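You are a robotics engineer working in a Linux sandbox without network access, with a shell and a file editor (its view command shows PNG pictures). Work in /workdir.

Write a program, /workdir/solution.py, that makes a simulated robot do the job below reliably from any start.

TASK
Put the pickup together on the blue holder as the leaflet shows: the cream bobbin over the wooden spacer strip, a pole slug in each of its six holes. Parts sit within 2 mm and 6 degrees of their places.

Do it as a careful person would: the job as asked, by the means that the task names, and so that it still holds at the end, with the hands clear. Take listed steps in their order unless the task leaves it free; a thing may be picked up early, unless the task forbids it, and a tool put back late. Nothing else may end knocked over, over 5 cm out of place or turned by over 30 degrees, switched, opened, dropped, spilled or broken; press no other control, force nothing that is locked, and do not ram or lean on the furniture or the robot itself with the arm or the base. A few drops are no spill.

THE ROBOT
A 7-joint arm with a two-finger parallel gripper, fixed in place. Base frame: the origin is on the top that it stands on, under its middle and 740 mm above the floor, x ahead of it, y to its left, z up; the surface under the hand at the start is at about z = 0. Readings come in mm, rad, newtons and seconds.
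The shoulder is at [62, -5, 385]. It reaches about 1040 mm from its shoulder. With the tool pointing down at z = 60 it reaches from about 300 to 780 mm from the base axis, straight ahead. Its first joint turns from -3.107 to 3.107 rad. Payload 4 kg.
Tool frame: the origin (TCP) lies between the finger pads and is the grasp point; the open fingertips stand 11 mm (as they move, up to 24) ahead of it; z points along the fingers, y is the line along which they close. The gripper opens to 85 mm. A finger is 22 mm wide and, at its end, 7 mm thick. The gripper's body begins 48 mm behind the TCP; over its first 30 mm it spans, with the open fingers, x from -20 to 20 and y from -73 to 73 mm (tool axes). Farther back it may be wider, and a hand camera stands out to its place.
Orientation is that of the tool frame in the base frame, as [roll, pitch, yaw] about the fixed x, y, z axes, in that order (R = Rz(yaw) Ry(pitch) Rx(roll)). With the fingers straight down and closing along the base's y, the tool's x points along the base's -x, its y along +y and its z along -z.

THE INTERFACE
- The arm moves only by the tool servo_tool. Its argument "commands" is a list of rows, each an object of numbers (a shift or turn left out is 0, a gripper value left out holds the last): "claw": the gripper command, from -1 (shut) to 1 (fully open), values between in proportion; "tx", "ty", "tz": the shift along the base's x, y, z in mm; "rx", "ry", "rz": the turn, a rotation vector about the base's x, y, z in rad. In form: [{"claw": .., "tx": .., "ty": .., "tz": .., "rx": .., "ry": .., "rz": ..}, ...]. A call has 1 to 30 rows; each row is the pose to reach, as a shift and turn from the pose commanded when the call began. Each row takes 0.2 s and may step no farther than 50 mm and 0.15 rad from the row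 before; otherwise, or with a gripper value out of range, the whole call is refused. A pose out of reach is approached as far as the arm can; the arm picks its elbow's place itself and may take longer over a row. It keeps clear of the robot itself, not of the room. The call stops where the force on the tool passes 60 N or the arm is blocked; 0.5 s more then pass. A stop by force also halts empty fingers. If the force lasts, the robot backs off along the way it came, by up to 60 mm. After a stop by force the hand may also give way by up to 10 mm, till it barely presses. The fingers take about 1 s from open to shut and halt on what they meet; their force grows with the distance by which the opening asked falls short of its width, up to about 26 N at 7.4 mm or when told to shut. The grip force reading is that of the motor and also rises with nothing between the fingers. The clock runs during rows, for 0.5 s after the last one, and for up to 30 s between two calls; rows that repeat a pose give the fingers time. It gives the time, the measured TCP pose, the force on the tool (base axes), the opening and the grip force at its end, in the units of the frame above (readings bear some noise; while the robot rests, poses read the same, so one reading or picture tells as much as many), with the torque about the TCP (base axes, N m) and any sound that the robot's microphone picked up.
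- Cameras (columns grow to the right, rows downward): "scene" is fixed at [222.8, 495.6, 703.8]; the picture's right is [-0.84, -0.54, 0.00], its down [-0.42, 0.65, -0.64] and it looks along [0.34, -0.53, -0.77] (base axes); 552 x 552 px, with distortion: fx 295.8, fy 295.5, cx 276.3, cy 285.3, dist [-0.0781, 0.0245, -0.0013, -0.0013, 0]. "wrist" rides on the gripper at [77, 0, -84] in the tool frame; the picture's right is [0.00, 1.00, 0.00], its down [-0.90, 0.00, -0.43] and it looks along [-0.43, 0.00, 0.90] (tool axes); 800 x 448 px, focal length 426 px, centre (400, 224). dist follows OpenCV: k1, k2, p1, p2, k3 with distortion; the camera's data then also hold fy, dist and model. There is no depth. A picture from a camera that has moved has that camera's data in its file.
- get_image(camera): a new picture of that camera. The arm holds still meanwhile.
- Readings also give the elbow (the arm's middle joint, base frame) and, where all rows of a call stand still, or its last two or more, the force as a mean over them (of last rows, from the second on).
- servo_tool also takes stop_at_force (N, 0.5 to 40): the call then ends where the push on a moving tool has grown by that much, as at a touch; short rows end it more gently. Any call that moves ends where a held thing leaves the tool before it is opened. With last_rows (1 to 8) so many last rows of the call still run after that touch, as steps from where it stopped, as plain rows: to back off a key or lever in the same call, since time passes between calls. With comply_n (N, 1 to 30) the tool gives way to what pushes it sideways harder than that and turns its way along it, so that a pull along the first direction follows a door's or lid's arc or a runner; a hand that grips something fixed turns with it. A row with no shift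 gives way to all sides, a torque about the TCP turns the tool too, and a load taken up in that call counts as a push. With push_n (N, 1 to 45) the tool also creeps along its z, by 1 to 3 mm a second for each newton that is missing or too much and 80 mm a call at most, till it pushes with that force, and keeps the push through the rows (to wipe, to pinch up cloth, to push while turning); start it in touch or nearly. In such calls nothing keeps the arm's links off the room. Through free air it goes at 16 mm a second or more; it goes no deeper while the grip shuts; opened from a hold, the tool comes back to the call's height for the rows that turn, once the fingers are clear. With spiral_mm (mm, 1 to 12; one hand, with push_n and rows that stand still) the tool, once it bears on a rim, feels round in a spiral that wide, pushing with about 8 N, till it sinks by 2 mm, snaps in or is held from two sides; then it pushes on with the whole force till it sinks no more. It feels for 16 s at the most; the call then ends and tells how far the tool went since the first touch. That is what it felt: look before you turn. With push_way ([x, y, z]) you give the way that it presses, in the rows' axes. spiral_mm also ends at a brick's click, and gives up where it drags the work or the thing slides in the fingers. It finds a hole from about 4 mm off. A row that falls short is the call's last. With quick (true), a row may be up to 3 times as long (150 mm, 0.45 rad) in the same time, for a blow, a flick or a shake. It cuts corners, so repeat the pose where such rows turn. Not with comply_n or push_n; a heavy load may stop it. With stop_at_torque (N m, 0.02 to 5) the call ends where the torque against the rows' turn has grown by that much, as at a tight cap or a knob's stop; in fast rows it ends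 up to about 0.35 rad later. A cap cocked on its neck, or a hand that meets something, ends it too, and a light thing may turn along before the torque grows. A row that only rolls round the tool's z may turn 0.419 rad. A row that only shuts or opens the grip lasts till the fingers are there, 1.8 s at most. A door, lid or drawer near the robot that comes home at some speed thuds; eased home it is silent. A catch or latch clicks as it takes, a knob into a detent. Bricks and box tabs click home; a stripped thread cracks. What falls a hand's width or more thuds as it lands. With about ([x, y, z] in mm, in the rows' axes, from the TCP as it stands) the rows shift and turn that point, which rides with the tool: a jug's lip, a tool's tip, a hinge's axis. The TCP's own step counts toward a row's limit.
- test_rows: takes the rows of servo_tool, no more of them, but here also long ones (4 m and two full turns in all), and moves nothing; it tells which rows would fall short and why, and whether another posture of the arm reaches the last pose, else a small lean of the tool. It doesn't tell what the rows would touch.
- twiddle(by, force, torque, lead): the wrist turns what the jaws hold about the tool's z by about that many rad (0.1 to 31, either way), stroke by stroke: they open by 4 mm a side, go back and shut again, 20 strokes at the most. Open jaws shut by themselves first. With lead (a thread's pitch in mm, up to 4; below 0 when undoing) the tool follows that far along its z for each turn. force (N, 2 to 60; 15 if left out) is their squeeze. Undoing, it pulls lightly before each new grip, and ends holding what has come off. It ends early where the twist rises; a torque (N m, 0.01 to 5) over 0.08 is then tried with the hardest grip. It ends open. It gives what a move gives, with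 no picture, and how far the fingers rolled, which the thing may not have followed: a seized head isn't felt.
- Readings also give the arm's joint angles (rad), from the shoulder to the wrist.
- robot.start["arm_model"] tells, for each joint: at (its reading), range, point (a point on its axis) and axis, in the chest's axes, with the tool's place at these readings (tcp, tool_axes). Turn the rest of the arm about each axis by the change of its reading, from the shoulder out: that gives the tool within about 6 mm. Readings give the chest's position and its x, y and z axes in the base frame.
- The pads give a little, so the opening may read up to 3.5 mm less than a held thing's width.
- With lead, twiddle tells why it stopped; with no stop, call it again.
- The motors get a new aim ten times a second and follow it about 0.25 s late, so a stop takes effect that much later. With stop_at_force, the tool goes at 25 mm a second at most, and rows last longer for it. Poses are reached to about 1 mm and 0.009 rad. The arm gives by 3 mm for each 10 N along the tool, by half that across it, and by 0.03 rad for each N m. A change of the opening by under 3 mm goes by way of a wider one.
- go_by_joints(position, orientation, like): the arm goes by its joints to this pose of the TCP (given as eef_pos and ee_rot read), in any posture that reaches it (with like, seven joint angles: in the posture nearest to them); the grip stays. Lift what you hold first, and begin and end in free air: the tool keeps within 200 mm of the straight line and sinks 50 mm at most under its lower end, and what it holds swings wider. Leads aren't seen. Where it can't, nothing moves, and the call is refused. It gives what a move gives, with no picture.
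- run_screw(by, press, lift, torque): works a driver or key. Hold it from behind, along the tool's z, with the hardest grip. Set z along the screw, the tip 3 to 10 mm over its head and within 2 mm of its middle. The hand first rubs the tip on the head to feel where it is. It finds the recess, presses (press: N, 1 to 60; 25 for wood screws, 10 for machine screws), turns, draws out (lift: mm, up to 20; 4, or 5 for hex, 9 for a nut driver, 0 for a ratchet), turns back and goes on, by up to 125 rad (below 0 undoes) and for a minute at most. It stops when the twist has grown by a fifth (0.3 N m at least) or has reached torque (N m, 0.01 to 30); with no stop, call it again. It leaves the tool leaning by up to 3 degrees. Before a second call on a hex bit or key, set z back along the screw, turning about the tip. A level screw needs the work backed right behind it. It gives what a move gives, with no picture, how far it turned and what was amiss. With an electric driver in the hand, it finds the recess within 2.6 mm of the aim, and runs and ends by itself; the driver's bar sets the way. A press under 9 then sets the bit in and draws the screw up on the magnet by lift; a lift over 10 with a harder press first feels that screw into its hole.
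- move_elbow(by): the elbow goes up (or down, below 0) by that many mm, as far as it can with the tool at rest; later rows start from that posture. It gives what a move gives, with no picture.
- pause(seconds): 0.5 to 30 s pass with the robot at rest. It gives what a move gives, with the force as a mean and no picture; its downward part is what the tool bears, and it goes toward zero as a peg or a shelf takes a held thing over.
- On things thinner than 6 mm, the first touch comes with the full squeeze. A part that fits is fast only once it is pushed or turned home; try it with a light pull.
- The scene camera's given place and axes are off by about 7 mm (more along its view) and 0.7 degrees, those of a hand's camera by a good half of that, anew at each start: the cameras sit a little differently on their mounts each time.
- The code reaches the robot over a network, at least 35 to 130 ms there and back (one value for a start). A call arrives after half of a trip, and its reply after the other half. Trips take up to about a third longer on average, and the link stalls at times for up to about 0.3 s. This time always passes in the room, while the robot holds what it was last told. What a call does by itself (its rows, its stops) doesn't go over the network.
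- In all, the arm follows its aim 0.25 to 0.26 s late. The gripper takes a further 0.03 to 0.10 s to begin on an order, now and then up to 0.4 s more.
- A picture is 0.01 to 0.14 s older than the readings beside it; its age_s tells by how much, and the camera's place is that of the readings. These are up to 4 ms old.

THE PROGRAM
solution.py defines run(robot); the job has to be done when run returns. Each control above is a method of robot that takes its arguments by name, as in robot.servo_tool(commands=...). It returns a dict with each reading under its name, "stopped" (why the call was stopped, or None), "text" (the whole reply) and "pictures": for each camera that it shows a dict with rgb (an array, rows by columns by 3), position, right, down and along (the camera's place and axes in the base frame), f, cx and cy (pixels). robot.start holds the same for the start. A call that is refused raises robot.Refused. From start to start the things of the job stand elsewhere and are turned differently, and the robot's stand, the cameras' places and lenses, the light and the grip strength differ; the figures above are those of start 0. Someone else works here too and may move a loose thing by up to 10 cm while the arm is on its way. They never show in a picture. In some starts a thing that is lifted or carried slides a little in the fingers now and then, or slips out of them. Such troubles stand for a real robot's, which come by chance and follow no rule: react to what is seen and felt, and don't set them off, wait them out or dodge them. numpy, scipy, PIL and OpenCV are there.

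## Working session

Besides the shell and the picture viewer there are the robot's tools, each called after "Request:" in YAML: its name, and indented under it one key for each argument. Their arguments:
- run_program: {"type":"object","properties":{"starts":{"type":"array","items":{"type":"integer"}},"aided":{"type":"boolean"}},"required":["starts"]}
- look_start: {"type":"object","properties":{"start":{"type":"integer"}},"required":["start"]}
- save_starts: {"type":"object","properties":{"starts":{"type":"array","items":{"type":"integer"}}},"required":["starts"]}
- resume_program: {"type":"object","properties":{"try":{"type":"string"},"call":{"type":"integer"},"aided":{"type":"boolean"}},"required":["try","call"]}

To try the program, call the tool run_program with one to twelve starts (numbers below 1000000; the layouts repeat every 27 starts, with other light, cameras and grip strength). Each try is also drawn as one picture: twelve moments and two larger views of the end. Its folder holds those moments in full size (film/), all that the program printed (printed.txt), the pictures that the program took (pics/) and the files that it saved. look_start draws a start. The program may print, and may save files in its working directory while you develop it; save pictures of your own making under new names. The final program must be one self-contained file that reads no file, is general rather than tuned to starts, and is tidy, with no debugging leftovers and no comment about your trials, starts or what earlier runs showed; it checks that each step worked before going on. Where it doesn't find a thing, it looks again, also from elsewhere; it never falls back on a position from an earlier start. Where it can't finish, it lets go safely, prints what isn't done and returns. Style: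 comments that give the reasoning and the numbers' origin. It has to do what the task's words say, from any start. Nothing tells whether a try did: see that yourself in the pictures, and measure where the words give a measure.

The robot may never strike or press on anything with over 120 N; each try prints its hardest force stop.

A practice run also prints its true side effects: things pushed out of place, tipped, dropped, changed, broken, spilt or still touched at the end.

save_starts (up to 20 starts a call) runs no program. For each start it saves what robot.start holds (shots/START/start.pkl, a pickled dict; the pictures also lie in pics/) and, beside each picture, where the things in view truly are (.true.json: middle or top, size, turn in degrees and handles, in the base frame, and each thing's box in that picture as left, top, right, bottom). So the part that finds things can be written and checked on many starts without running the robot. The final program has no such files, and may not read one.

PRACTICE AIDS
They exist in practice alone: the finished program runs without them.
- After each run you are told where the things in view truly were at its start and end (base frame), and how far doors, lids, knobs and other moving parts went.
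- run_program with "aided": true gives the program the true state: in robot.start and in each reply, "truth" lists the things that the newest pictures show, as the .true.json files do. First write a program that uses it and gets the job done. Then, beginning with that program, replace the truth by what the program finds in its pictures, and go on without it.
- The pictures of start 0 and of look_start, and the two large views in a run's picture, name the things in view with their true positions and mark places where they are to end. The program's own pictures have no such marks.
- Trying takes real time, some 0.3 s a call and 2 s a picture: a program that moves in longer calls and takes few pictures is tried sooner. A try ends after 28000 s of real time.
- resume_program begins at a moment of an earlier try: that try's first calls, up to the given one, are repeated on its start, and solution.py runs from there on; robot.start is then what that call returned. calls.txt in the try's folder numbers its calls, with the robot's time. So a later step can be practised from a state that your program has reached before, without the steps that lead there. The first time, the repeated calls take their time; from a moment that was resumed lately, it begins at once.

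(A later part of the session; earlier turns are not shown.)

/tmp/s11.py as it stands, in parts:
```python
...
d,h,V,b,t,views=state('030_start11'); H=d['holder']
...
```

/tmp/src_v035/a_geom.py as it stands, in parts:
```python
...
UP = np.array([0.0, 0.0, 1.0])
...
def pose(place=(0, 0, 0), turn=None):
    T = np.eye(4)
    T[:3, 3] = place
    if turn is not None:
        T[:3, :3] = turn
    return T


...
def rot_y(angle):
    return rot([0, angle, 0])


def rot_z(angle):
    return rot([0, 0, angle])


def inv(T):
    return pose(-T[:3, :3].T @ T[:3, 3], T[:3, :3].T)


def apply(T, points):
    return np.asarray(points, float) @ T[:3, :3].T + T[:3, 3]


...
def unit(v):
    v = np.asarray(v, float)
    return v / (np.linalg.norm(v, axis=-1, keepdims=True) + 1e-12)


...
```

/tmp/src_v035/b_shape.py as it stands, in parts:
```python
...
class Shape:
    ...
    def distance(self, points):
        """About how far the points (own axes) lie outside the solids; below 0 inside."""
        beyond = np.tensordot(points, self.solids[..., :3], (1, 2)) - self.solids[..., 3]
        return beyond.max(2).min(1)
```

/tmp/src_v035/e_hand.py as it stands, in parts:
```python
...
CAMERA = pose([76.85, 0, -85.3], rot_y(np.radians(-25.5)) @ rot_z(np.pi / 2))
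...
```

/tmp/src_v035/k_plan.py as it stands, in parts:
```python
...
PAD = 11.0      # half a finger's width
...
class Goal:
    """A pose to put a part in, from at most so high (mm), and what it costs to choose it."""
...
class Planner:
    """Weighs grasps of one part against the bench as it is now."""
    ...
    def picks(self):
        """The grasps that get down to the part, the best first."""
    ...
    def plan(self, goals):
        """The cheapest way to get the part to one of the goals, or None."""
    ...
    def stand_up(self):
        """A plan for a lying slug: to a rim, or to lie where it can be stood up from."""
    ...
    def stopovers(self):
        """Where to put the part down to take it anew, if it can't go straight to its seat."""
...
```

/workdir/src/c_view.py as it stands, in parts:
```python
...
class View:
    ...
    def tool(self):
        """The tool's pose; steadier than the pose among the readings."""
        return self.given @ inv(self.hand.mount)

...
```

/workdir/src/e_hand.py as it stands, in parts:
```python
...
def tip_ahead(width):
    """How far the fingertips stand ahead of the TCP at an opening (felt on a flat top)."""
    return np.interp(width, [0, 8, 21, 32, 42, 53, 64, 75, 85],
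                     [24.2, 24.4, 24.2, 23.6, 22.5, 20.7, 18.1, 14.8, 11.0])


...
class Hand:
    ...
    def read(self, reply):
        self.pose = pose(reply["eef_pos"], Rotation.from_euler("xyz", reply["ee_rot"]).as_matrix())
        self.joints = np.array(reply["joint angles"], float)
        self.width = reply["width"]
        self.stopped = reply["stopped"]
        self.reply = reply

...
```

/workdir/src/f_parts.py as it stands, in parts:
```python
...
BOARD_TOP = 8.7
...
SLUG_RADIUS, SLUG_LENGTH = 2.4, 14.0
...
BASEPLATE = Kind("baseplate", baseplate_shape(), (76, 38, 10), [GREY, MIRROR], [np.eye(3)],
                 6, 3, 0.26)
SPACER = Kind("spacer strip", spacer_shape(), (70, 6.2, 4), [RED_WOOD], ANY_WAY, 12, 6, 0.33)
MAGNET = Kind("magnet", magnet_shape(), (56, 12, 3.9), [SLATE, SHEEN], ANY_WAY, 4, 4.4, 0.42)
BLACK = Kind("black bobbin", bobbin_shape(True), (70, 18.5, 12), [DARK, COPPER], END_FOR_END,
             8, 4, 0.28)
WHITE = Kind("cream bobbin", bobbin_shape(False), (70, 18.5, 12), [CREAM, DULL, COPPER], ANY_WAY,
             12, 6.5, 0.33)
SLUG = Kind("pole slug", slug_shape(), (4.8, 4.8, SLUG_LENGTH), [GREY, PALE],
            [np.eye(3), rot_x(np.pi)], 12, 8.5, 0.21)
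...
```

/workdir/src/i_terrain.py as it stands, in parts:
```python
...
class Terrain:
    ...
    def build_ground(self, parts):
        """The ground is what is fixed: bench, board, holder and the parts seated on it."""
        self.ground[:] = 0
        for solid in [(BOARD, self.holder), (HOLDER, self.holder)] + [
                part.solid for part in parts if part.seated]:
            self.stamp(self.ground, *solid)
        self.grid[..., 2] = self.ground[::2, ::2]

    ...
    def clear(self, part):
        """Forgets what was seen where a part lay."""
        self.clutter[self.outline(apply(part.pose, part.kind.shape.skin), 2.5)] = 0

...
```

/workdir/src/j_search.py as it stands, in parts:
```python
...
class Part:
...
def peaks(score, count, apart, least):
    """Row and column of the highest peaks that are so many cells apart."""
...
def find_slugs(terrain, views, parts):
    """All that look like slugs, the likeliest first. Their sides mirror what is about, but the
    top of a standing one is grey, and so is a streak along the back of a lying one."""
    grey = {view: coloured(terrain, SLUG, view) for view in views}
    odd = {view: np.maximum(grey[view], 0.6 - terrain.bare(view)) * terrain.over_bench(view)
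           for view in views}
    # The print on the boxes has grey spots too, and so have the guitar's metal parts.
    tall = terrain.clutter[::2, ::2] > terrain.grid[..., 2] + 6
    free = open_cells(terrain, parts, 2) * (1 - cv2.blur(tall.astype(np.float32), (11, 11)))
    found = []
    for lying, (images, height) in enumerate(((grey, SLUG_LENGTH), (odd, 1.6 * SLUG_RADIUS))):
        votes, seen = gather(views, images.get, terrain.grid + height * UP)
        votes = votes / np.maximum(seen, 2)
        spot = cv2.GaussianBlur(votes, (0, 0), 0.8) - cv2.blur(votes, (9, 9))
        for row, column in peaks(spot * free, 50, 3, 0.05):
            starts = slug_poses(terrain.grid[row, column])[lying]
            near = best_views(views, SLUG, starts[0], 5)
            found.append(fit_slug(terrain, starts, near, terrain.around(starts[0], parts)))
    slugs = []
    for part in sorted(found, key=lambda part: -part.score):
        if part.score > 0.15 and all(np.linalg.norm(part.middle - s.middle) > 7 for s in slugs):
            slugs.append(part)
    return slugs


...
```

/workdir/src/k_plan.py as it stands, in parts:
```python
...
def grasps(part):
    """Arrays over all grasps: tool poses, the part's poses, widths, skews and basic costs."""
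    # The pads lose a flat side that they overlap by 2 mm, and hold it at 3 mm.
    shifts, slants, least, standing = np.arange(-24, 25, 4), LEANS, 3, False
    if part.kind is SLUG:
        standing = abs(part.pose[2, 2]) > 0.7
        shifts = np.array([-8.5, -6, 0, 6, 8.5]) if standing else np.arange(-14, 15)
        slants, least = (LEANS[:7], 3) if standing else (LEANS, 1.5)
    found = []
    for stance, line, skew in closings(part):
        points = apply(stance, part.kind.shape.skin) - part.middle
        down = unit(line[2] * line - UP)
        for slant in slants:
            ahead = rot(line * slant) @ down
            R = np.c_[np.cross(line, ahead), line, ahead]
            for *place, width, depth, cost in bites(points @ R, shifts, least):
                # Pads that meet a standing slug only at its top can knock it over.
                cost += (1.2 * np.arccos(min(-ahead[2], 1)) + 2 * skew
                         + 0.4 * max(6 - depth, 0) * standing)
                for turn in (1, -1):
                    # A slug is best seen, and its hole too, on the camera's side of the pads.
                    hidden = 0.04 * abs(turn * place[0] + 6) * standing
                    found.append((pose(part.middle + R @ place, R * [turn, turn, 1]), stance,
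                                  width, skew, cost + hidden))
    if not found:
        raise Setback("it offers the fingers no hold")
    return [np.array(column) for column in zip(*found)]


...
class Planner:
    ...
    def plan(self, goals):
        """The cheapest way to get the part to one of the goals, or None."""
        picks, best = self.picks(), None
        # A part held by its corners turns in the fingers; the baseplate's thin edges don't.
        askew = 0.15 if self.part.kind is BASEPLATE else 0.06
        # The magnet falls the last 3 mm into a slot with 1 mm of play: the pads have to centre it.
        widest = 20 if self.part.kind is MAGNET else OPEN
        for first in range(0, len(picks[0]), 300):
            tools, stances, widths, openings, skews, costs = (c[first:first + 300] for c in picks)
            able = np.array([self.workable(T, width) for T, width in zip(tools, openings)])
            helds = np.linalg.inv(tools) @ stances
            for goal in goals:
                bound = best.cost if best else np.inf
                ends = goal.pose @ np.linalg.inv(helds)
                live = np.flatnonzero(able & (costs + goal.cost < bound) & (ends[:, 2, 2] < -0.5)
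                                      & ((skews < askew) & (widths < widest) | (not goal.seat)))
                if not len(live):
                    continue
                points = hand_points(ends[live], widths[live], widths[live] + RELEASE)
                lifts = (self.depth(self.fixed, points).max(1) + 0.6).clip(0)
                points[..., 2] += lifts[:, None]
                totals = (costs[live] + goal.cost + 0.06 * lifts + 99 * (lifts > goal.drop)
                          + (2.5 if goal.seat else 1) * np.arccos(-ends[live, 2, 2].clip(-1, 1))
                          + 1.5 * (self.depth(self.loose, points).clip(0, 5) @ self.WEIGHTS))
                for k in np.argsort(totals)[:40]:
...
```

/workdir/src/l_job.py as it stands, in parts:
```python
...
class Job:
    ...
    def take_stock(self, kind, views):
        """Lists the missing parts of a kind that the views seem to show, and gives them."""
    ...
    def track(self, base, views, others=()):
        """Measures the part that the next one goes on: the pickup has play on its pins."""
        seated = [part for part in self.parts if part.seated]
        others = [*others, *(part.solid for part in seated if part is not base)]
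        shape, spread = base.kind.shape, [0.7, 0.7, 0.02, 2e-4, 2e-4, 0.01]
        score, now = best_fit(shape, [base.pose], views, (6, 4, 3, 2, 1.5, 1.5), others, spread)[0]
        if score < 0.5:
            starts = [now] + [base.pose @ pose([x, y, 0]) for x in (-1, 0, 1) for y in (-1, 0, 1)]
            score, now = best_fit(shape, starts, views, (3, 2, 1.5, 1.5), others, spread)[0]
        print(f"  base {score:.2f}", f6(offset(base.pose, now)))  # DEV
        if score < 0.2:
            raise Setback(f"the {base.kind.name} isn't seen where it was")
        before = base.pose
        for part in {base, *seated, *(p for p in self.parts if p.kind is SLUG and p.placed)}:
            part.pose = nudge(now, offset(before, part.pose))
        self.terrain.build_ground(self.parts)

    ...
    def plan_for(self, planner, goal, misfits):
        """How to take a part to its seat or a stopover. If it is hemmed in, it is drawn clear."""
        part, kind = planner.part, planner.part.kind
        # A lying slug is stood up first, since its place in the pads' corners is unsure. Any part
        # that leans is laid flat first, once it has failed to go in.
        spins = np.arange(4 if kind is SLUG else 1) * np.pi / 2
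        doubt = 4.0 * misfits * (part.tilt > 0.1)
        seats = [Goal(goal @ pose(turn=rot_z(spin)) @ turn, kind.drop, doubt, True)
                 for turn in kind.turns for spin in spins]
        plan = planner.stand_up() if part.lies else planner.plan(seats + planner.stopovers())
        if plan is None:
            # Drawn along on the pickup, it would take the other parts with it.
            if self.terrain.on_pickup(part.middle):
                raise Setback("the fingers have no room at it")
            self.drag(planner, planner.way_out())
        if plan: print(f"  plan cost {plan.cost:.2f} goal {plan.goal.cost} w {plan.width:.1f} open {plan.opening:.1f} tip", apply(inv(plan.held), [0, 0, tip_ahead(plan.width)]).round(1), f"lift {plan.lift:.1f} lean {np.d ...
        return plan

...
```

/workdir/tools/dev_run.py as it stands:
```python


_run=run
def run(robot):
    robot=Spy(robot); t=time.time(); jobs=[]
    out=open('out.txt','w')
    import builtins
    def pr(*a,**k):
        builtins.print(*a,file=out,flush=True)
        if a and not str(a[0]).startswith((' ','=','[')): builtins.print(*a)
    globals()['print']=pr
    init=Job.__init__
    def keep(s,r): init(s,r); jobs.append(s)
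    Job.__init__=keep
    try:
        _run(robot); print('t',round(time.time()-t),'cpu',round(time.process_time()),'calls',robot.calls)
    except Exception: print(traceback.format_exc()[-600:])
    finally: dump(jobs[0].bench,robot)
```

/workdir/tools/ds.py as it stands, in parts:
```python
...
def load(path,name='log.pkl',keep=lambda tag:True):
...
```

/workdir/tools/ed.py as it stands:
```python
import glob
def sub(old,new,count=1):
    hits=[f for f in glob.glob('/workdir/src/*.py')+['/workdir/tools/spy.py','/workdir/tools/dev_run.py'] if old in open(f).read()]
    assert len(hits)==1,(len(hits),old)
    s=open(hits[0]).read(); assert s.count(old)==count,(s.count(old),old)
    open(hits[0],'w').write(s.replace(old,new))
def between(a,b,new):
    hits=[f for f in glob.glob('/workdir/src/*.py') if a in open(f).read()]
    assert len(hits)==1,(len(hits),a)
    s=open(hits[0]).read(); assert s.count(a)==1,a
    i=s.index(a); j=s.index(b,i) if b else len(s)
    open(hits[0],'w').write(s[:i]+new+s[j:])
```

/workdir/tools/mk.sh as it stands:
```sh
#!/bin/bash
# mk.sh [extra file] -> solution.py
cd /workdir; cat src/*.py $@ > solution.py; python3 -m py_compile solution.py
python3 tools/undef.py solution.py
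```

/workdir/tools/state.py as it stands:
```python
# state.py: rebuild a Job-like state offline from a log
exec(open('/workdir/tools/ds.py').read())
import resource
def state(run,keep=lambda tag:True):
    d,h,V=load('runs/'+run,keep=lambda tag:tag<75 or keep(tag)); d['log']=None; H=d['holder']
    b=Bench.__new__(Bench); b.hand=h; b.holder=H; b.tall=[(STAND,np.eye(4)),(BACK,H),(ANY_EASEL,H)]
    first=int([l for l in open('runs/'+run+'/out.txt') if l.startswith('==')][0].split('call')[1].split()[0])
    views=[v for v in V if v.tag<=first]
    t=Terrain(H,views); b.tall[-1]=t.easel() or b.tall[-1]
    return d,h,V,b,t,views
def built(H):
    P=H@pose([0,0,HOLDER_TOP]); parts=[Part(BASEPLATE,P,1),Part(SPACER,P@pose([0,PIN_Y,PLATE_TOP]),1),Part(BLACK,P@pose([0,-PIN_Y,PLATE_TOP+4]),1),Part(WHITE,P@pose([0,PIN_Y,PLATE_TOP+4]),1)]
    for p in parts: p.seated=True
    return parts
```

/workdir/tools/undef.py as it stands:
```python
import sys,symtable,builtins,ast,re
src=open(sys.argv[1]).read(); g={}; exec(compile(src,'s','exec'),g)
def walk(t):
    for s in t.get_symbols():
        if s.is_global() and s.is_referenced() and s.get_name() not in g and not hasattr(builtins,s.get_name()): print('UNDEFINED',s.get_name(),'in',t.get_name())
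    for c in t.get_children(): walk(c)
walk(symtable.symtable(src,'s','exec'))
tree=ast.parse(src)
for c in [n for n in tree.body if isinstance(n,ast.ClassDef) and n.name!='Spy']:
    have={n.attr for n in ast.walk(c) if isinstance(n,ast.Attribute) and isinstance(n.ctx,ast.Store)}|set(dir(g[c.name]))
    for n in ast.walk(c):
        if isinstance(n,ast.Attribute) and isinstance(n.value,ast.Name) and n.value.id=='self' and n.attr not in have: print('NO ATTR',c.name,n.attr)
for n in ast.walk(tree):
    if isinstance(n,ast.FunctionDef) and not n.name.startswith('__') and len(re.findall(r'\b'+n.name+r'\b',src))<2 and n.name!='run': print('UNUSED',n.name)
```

View /workdir/pics/m.png

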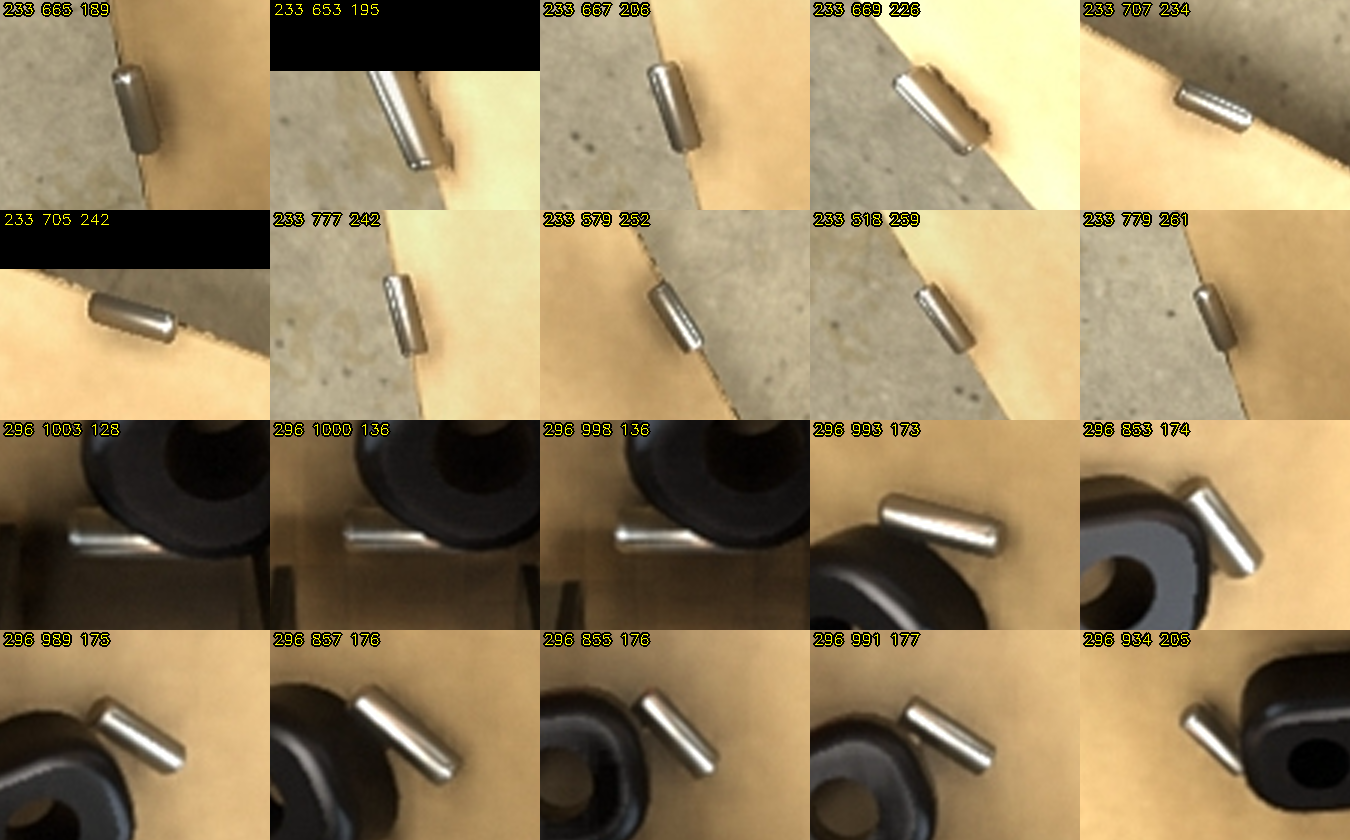

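```bash
cd /workdir && cat > /tmp/v8.py <<'E'
import pickle,glob,re,numpy as np
np.set_printoptions(precision=0,suppress=True)
for r in sorted(glob.glob('runs/03[1-4]_*')+glob.glob('runs/042_*')):
    txt=open(r+'/out.txt').read()
    ev=[(int(m[0]),np.array(m[1].split(),float)) for m in re.findall(r'STOP (\d+) .*left the tool.*?\[(.*?)\]',txt)]
    if not ev: continue
    d=pickle.load(open(r+'/log.pkl','rb')); Hi=np.linalg.inv(d['holder'])
    for call,p in ev:
        kind=re.findall(r'== (.*?) call (\d+)',txt); kind=[k for k,c in kind if int(c)<call][-1]
        if 'slug' not in kind: print(r[5:],call,kind); continue
        before=np.array([t['centre'] for l in d['log'] if l['tag']<call for t in l['truth'] if t['name']=='pole slug'])
        new=[t for l in d['log'] if l['tag']>call+1 for t in l['truth'] if t['name']=='pole slug' and np.linalg.norm(before-t['centre'],axis=1).min()>4]
        if new:
            c=np.array(new[0]['centre']); print(r[5:],call,'from',(Hi@np.r_[p,1])[:3],'to',(Hi@np.r_[c,1])[:3],'tilt',new[0]['tilt'],'rolled %.0f'%np.linalg.norm((c-p)[:2]))
E
timeout 500 python3 /tmp/v8.py
```

```text
031_start17 514 from [12. 53. 83.] to [-29. 134.  -7.] tilt 90 rolled 90
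031_start20 539 from [134. 150.  49.] to [25.  8. 61.] tilt 0 rolled 179
031_start25 415 from [209.  92.  50.] to [12.  9. 63.] tilt 0 rolled 213
032_start113 152 magnet
032_start114 378 from [-74. -55.  49.] to [-6.  8. 63.] tilt 0 rolled 93
033_start119 75 baseplate
033_start119 454 magnet
033_start122 355 from [ 16. -74.  84.] to [-14.  11.  63.] tilt 0 rolled 90
034_start129 149 magnet
034_start129 271 cream bobbin
034_start129 577 from [-30. 104.  37.] to [-22.  84.   7.] tilt 180 rolled 22
034_start129 682 from [80. 59. 77.] to [-20.  85.  19.] tilt 2 rolled 103
034_start130 435 from [-5. 47. 85.] to [-57. 130.  -6.] tilt 90 rolled 98
034_start131 150 magnet
034_start131 287 from [-224.  102.   53.] to [-25.  12.  61.] tilt 0 rolled 218
034_start131 314 from [-220.   95.   83.] to [-25.  12.  61.] tilt 0 rolled 211
034_start131 494 from [ 21. -33.  86.] to [ 40. -63.   2.] tilt 90 rolled 36
034_start131 754 from [104.  50.  22.] to [60. 70.  2.] tilt 90 rolled 48
034_start131 969 from [64. 99. 80.] to [69. 66.  2.] tilt 90 rolled 34
034_start134 116 spacer strip
034_start134 308 from [-159. -112.   44.] to [-24.  10.  60.] tilt 0 rolled 181
034_start134 448 from [36. -5. 81.] to [110. -56.  13.] tilt 0 rolled 90
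034_start134 667 from [136.  90.  28.] to [159.  85.  20.] tilt 179 rolled 24
042_start233 507 from [ 62. -28.  83.] to [ 103. -134.   -7.] tilt 90 rolled 113
042_start289 589 from [51.  6. 84.] to [176. -10.  13.] tilt 0 rolled 126
042_start296 492 from [-119.  -86.   19.] to [-63.  65.  14.] tilt 90 rolled 161
```

```bash
cd /workdir && python3 - <<'E'
import sys; sys.path.insert(0,'tools')
from ed import *
sub('''                for turn in (1, -1):
                    # A slug is best seen''','''                if part.lies and abs(slant) > 0.4:
                    # The corners of leaning pads squirt it out if they pinch within 4 mm of an end.
                    corner = R @ np.add(place, [-PAD * np.sign(R[2, 0]), 0, tip_ahead(width)])
                    cost += 3 * max(abs(corner @ stance[:3, 2]) - (SLUG_LENGTH / 2 - 4), 0)
                for turn in (1, -1):
                    # A slug is best seen''')
sub('''        for first in range(0, len(picks[0]), 300):
''','''        # From less than 25 degrees above, the camera takes an error of height for one of distance.
        sight = unit([0, 0, 20] - CAMERA[:3, 3])
        for first in range(0, len(picks[0]), 300):
''')
sub('''                live = np.flatnonzero(able & (costs + goal.cost < bound) & (ends[:, 2, 2] < -0.5)
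                                      & ((skews < askew) & (widths < widest) | (not goal.seat)))
''','''                exact = (skews < askew) & (widths < widest) & (ends[:, 2, :3] @ sight < -0.42)
                live = np.flatnonzero(able & (costs + goal.cost < bound) & (ends[:, 2, 2] < -0.5)
                                      & (exact | (not goal.seat)))
''')
sub("starts = [now] + [base.pose @ pose([x, y, 0]) for x in (-1, 0, 1) for y in (-1, 0, 1)]","starts = [now] + [base.home @ pose([x, y, 0]) for x in (-1, 0, 1) for y in (-1, 0, 1)]")
sub('''    found = []
    for lying, (images, height) in enumerate(((grey, SLUG_LENGTH), (odd, 1.6 * SLUG_RADIUS))):
''','''    # A slug gets onto the holder or the pickup only by a fall; what stands there is a pin or screw.
    low = terrain.grid[..., 2] < BOARD_TOP + 10
    found = []
    for lying, (images, height) in enumerate(((grey, SLUG_LENGTH), (odd, 1.6 * SLUG_RADIUS))):
''')
sub("peaks(spot * free, 50, 3, 0.05)","peaks(spot * free * (low | bool(lying)), 50, 3, 0.05)")
sub('''    slugs = []
    for part in sorted(found, key=lambda part: -part.score):
        if part.score > 0.15 and all(np.linalg.norm(part.middle - s.middle) > 7 for s in slugs):
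            slugs.append(part)
''','''    slugs, known = [], [part for part in parts if part.kind is SLUG]
    for part in sorted(found, key=lambda part: -part.score):
        if (part.score > 0.15 and all(np.linalg.norm(part.middle - s.middle) > 7 for s in slugs)
                and all(np.linalg.norm(part.middle - s.middle) > 4 for s in known)):
            slugs.append(part)
''')
sub('''lean {np.degrees(np.arccos(min(1, -plan.tool[2, 2]))):.0f}")  # DEV''','''lean {np.degrees(np.arccos(min(1, -plan.tool[2, 2]))):.0f}>{np.degrees(np.arccos(min(1, -(plan.goal.pose @ inv(plan.held))[2, 2]))):.0f}")  # DEV''')
E
cat > /tmp/v9.py <<'E'
# offline plans for lying slugs and the cream bobbin on its side
exec(open('/workdir/tools/state.py').read())
run=sys.argv[1]
d,h,V,b,t,views=state(run,lambda tag:False); H=d['holder']
J=Job.__new__(Job); J.terrain=t; J.bench=b; J.hand=h; J.parts=[]; J.ghosts=[]; J.failed=[]
for k in (BASEPLATE,BLACK,WHITE,SPACER,MAGNET,SLUG): J.take_stock(k,views)
def show(p):
    if p is None: print('  None'); return
    end=p.goal.pose@inv(p.held); s=end[:3,:3]@unit([0,0,20]-CAMERA[:3,3])
    print(f'  cost {p.cost:.2f} goal {p.goal.cost:.1f} w {p.width:.1f} tip',apply(inv(p.held),[0,0,tip_ahead(p.width)]).round(1),'lean %.0f > %.0f sight %.0f'%(np.degrees(np.arccos(-p.tool[2,2].clip(-1,1))),np.degrees(np.arccos(-end[2,2].clip(-1,1))),np.degrees(np.arccos(-s[2]))),'at',apply(inv(H),p.goal.pose[:3,3]).round(),'lift %.1f'%p.lift)
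B=built(H); cream=[p for p in J.parts if p.kind is WHITE][0]
for p in J.parts:
    if p.kind not in (WHITE,SLUG): t.clear(p)
J.parts=[p for p in J.parts if p.kind in (WHITE,SLUG)]+B[:3]; t.build_ground(J.parts)
print('cream tilt',np.degrees(cream.tilt)); pl=Planner(b,t,cream,J.parts,[]); goal=B[3].pose
show(pl.plan([Goal(goal@turn,WHITE.drop,0,True) for turn in WHITE.turns]+pl.stopovers()))
t.clear(cream); J.parts=[p for p in J.parts if p.kind is SLUG]+B; t.build_ground(J.parts)
for s in J.parts:
    if s.kind is SLUG and s.lies:
        t0=time.time(); print('slug',apply(inv(H),s.middle).round()); show(Planner(b,t,s,[p for p in J.parts if p is s or p.seated],[]).stand_up()); print('  %.0f s'%(time.time()-t0))
rng=np.random.default_rng(1)
for _ in range(int(sys.argv[2])):
    x,y,a=rng.uniform(-100,70),rng.choice([-1,1])*rng.uniform(50,125),rng.uniform(0,np.pi)
    foot=apply(H,[x,y,0]); foot[2]=t.read(t.ground,foot); R=rot_z(a)@rot_y(np.pi/2)
    s=Part(SLUG,pose(foot+SLUG_RADIUS*UP-R@SLUG.middle,R),1); print('random',round(x),round(y),round(np.degrees(a))); show(Planner(b,t,s,[s]+B,[]).stand_up())
E
(timeout 550 python3 /tmp/v9.py 042_start289 6 > /tmp/o1.txt 2>&1 & timeout 550 python3 /tmp/v9.py 042_start296 6 > /tmp/o2.txt 2>&1; wait); cat /tmp/o1.txt /tmp/o2.txt
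```

```text
cream tilt 89.32353276525862
  cost 5.10 goal 0.0 w 70.9 tip [ 0.  -0.6  1.5] lean 35 > 54 sight 18 at [ 0. 10. 30.] lift 4.1
random -13 61 171
  cost 10.48 goal 9.2 w 13.3 tip [1.1 0.  7. ] lean 0 > 0 sight 36 at [78. 50.  2.] lift 0.0
random -47 82 149
  cost 7.49 goal 3.0 w 4.8 tip [-7.   0.  12.7] lean 52 > 38 sight 74 at [-20.  85.  14.] lift 0.0
random -30 52 136
  cost 7.46 goal 3.0 w 4.8 tip [-7.  -0.  12.7] lean 52 > 38 sight 74 at [-20.  85.  14.] lift 0.0
random -9 75 142
  cost 7.33 goal 3.0 w 4.8 tip [-7.4 -0.  10.2] lean 58 > 32 sight 68 at [-20.  85.  14.] lift 0.0
random -48 -60 73
  cost 10.50 goal 9.2 w 13.3 tip [ 1.1 -0.   7. ] lean 0 > 0 sight 36 at [78. 50.  2.] lift 0.0
random -65 -70 135
  cost 7.43 goal 3.0 w 4.8 tip [-6.9 -0.   1.2] lean 52 > 38 sight 74 at [-20.  85.   0.] lift 0.0
cream tilt 0.6713592898146495
  cost 0.95 goal 0.0 w 70.9 tip [ 0.  -0.   1.9] lean 0 > 1 sight 37 at [ 0. 10. 30.] lift 0.0
slug [-126.  -97.   -6.]
  cost 11.23 goal 9.2 w 4.8 tip [ 1.5  0.  17. ] lean 0 > 0 sight 36 at [92. 50.  2.] lift 0.0
  33 s
slug [134. 101.  -6.]
  cost 11.43 goal 9.2 w 4.8 tip [ 1.5 -0.  -1. ] lean 0 > 0 sight 36 at [92. 50.  2.] lift 0.0
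  21 s
random -13 61 171
  cost 10.52 goal 9.2 w 13.3 tip [1.1 0.  7. ] lean 0 > 0 sight 36 at [92. 50.  2.] lift 0.0
random -47 82 149
  cost 10.50 goal 9.2 w 13.3 tip [1.1 0.  7. ] lean 0 > 0 sight 36 at [78. 50.  2.] lift 0.0
random -30 52 136
  cost 10.48 goal 9.2 w 13.3 tip [1.1 0.  7. ] lean 0 > 0 sight 36 at [78. 50.  2.] lift 0.0
random -9 75 142
  cost 9.99 goal 3.0 w 4.8 tip [-6.1 -0.   0.4] lean 45 > 45 sight 9 at [-20.  85.   0.] lift 0.3
random -48 -60 73
  cost 10.45 goal 9.2 w 13.3 tip [ 1.1 -0.   7. ] lean 0 > 0 sight 36 at [78. 50.  2.] lift 0.0
random -65 -70 135
  cost 10.47 goal 9.2 w 13.3 tip [ 1.1 -0.   7. ] lean 0 > 0 sight 36 at [78. 50.  2.] lift 0.0
```

```bash
cd /workdir && tools/mk.sh tools/spy.py tools/dev_run.py && grep -n "mount_readings\|squirt\|exact = \|low = \|base.home @ pose" solution.py && awk 'length>100 && !/# DEV/{print FILENAME": "FNR": "length}' src/*.py; ps aux | grep "python3 /tmp" | grep -v grep | wc -l
```

```text
UNDEFINED x in top
UNDEFINED out in top
UNDEFINED back in top
UNDEFINED sphere in top
UNDEFINED k in top
544:        self.mount_readings = []
559:        self.mount_readings.append((view.given[:3, 3] - self.reply["eef_pos"]) @ axes)
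560:        self.mount = pose(np.median(self.mount_readings, 0), CAMERA[:3, :3])
1531:    low = terrain.grid[..., 2] < BOARD_TOP + 10
1749:                    # The corners of leaning pads squirt it out if they pinch within 4 mm of an end.
1840:                exact = (skews < askew) & (widths < widest) & (ends[:, 2, :3] @ sight < -0.42)
2051:            starts = [now] + [base.home @ pose([x, y, 0]) for x in (-1, 0, 1) for y in (-1, 0, 1)]
2519:    pickle.dump(dict(log=ALL,truth=list(spy.truth.values()),holder=bench.holder,mount=bench.hand.mount_error,given_mount=bench.hand.mount,readings=np.array(bench.hand.mount_readings),**more),open(name,'wb'))
0
```

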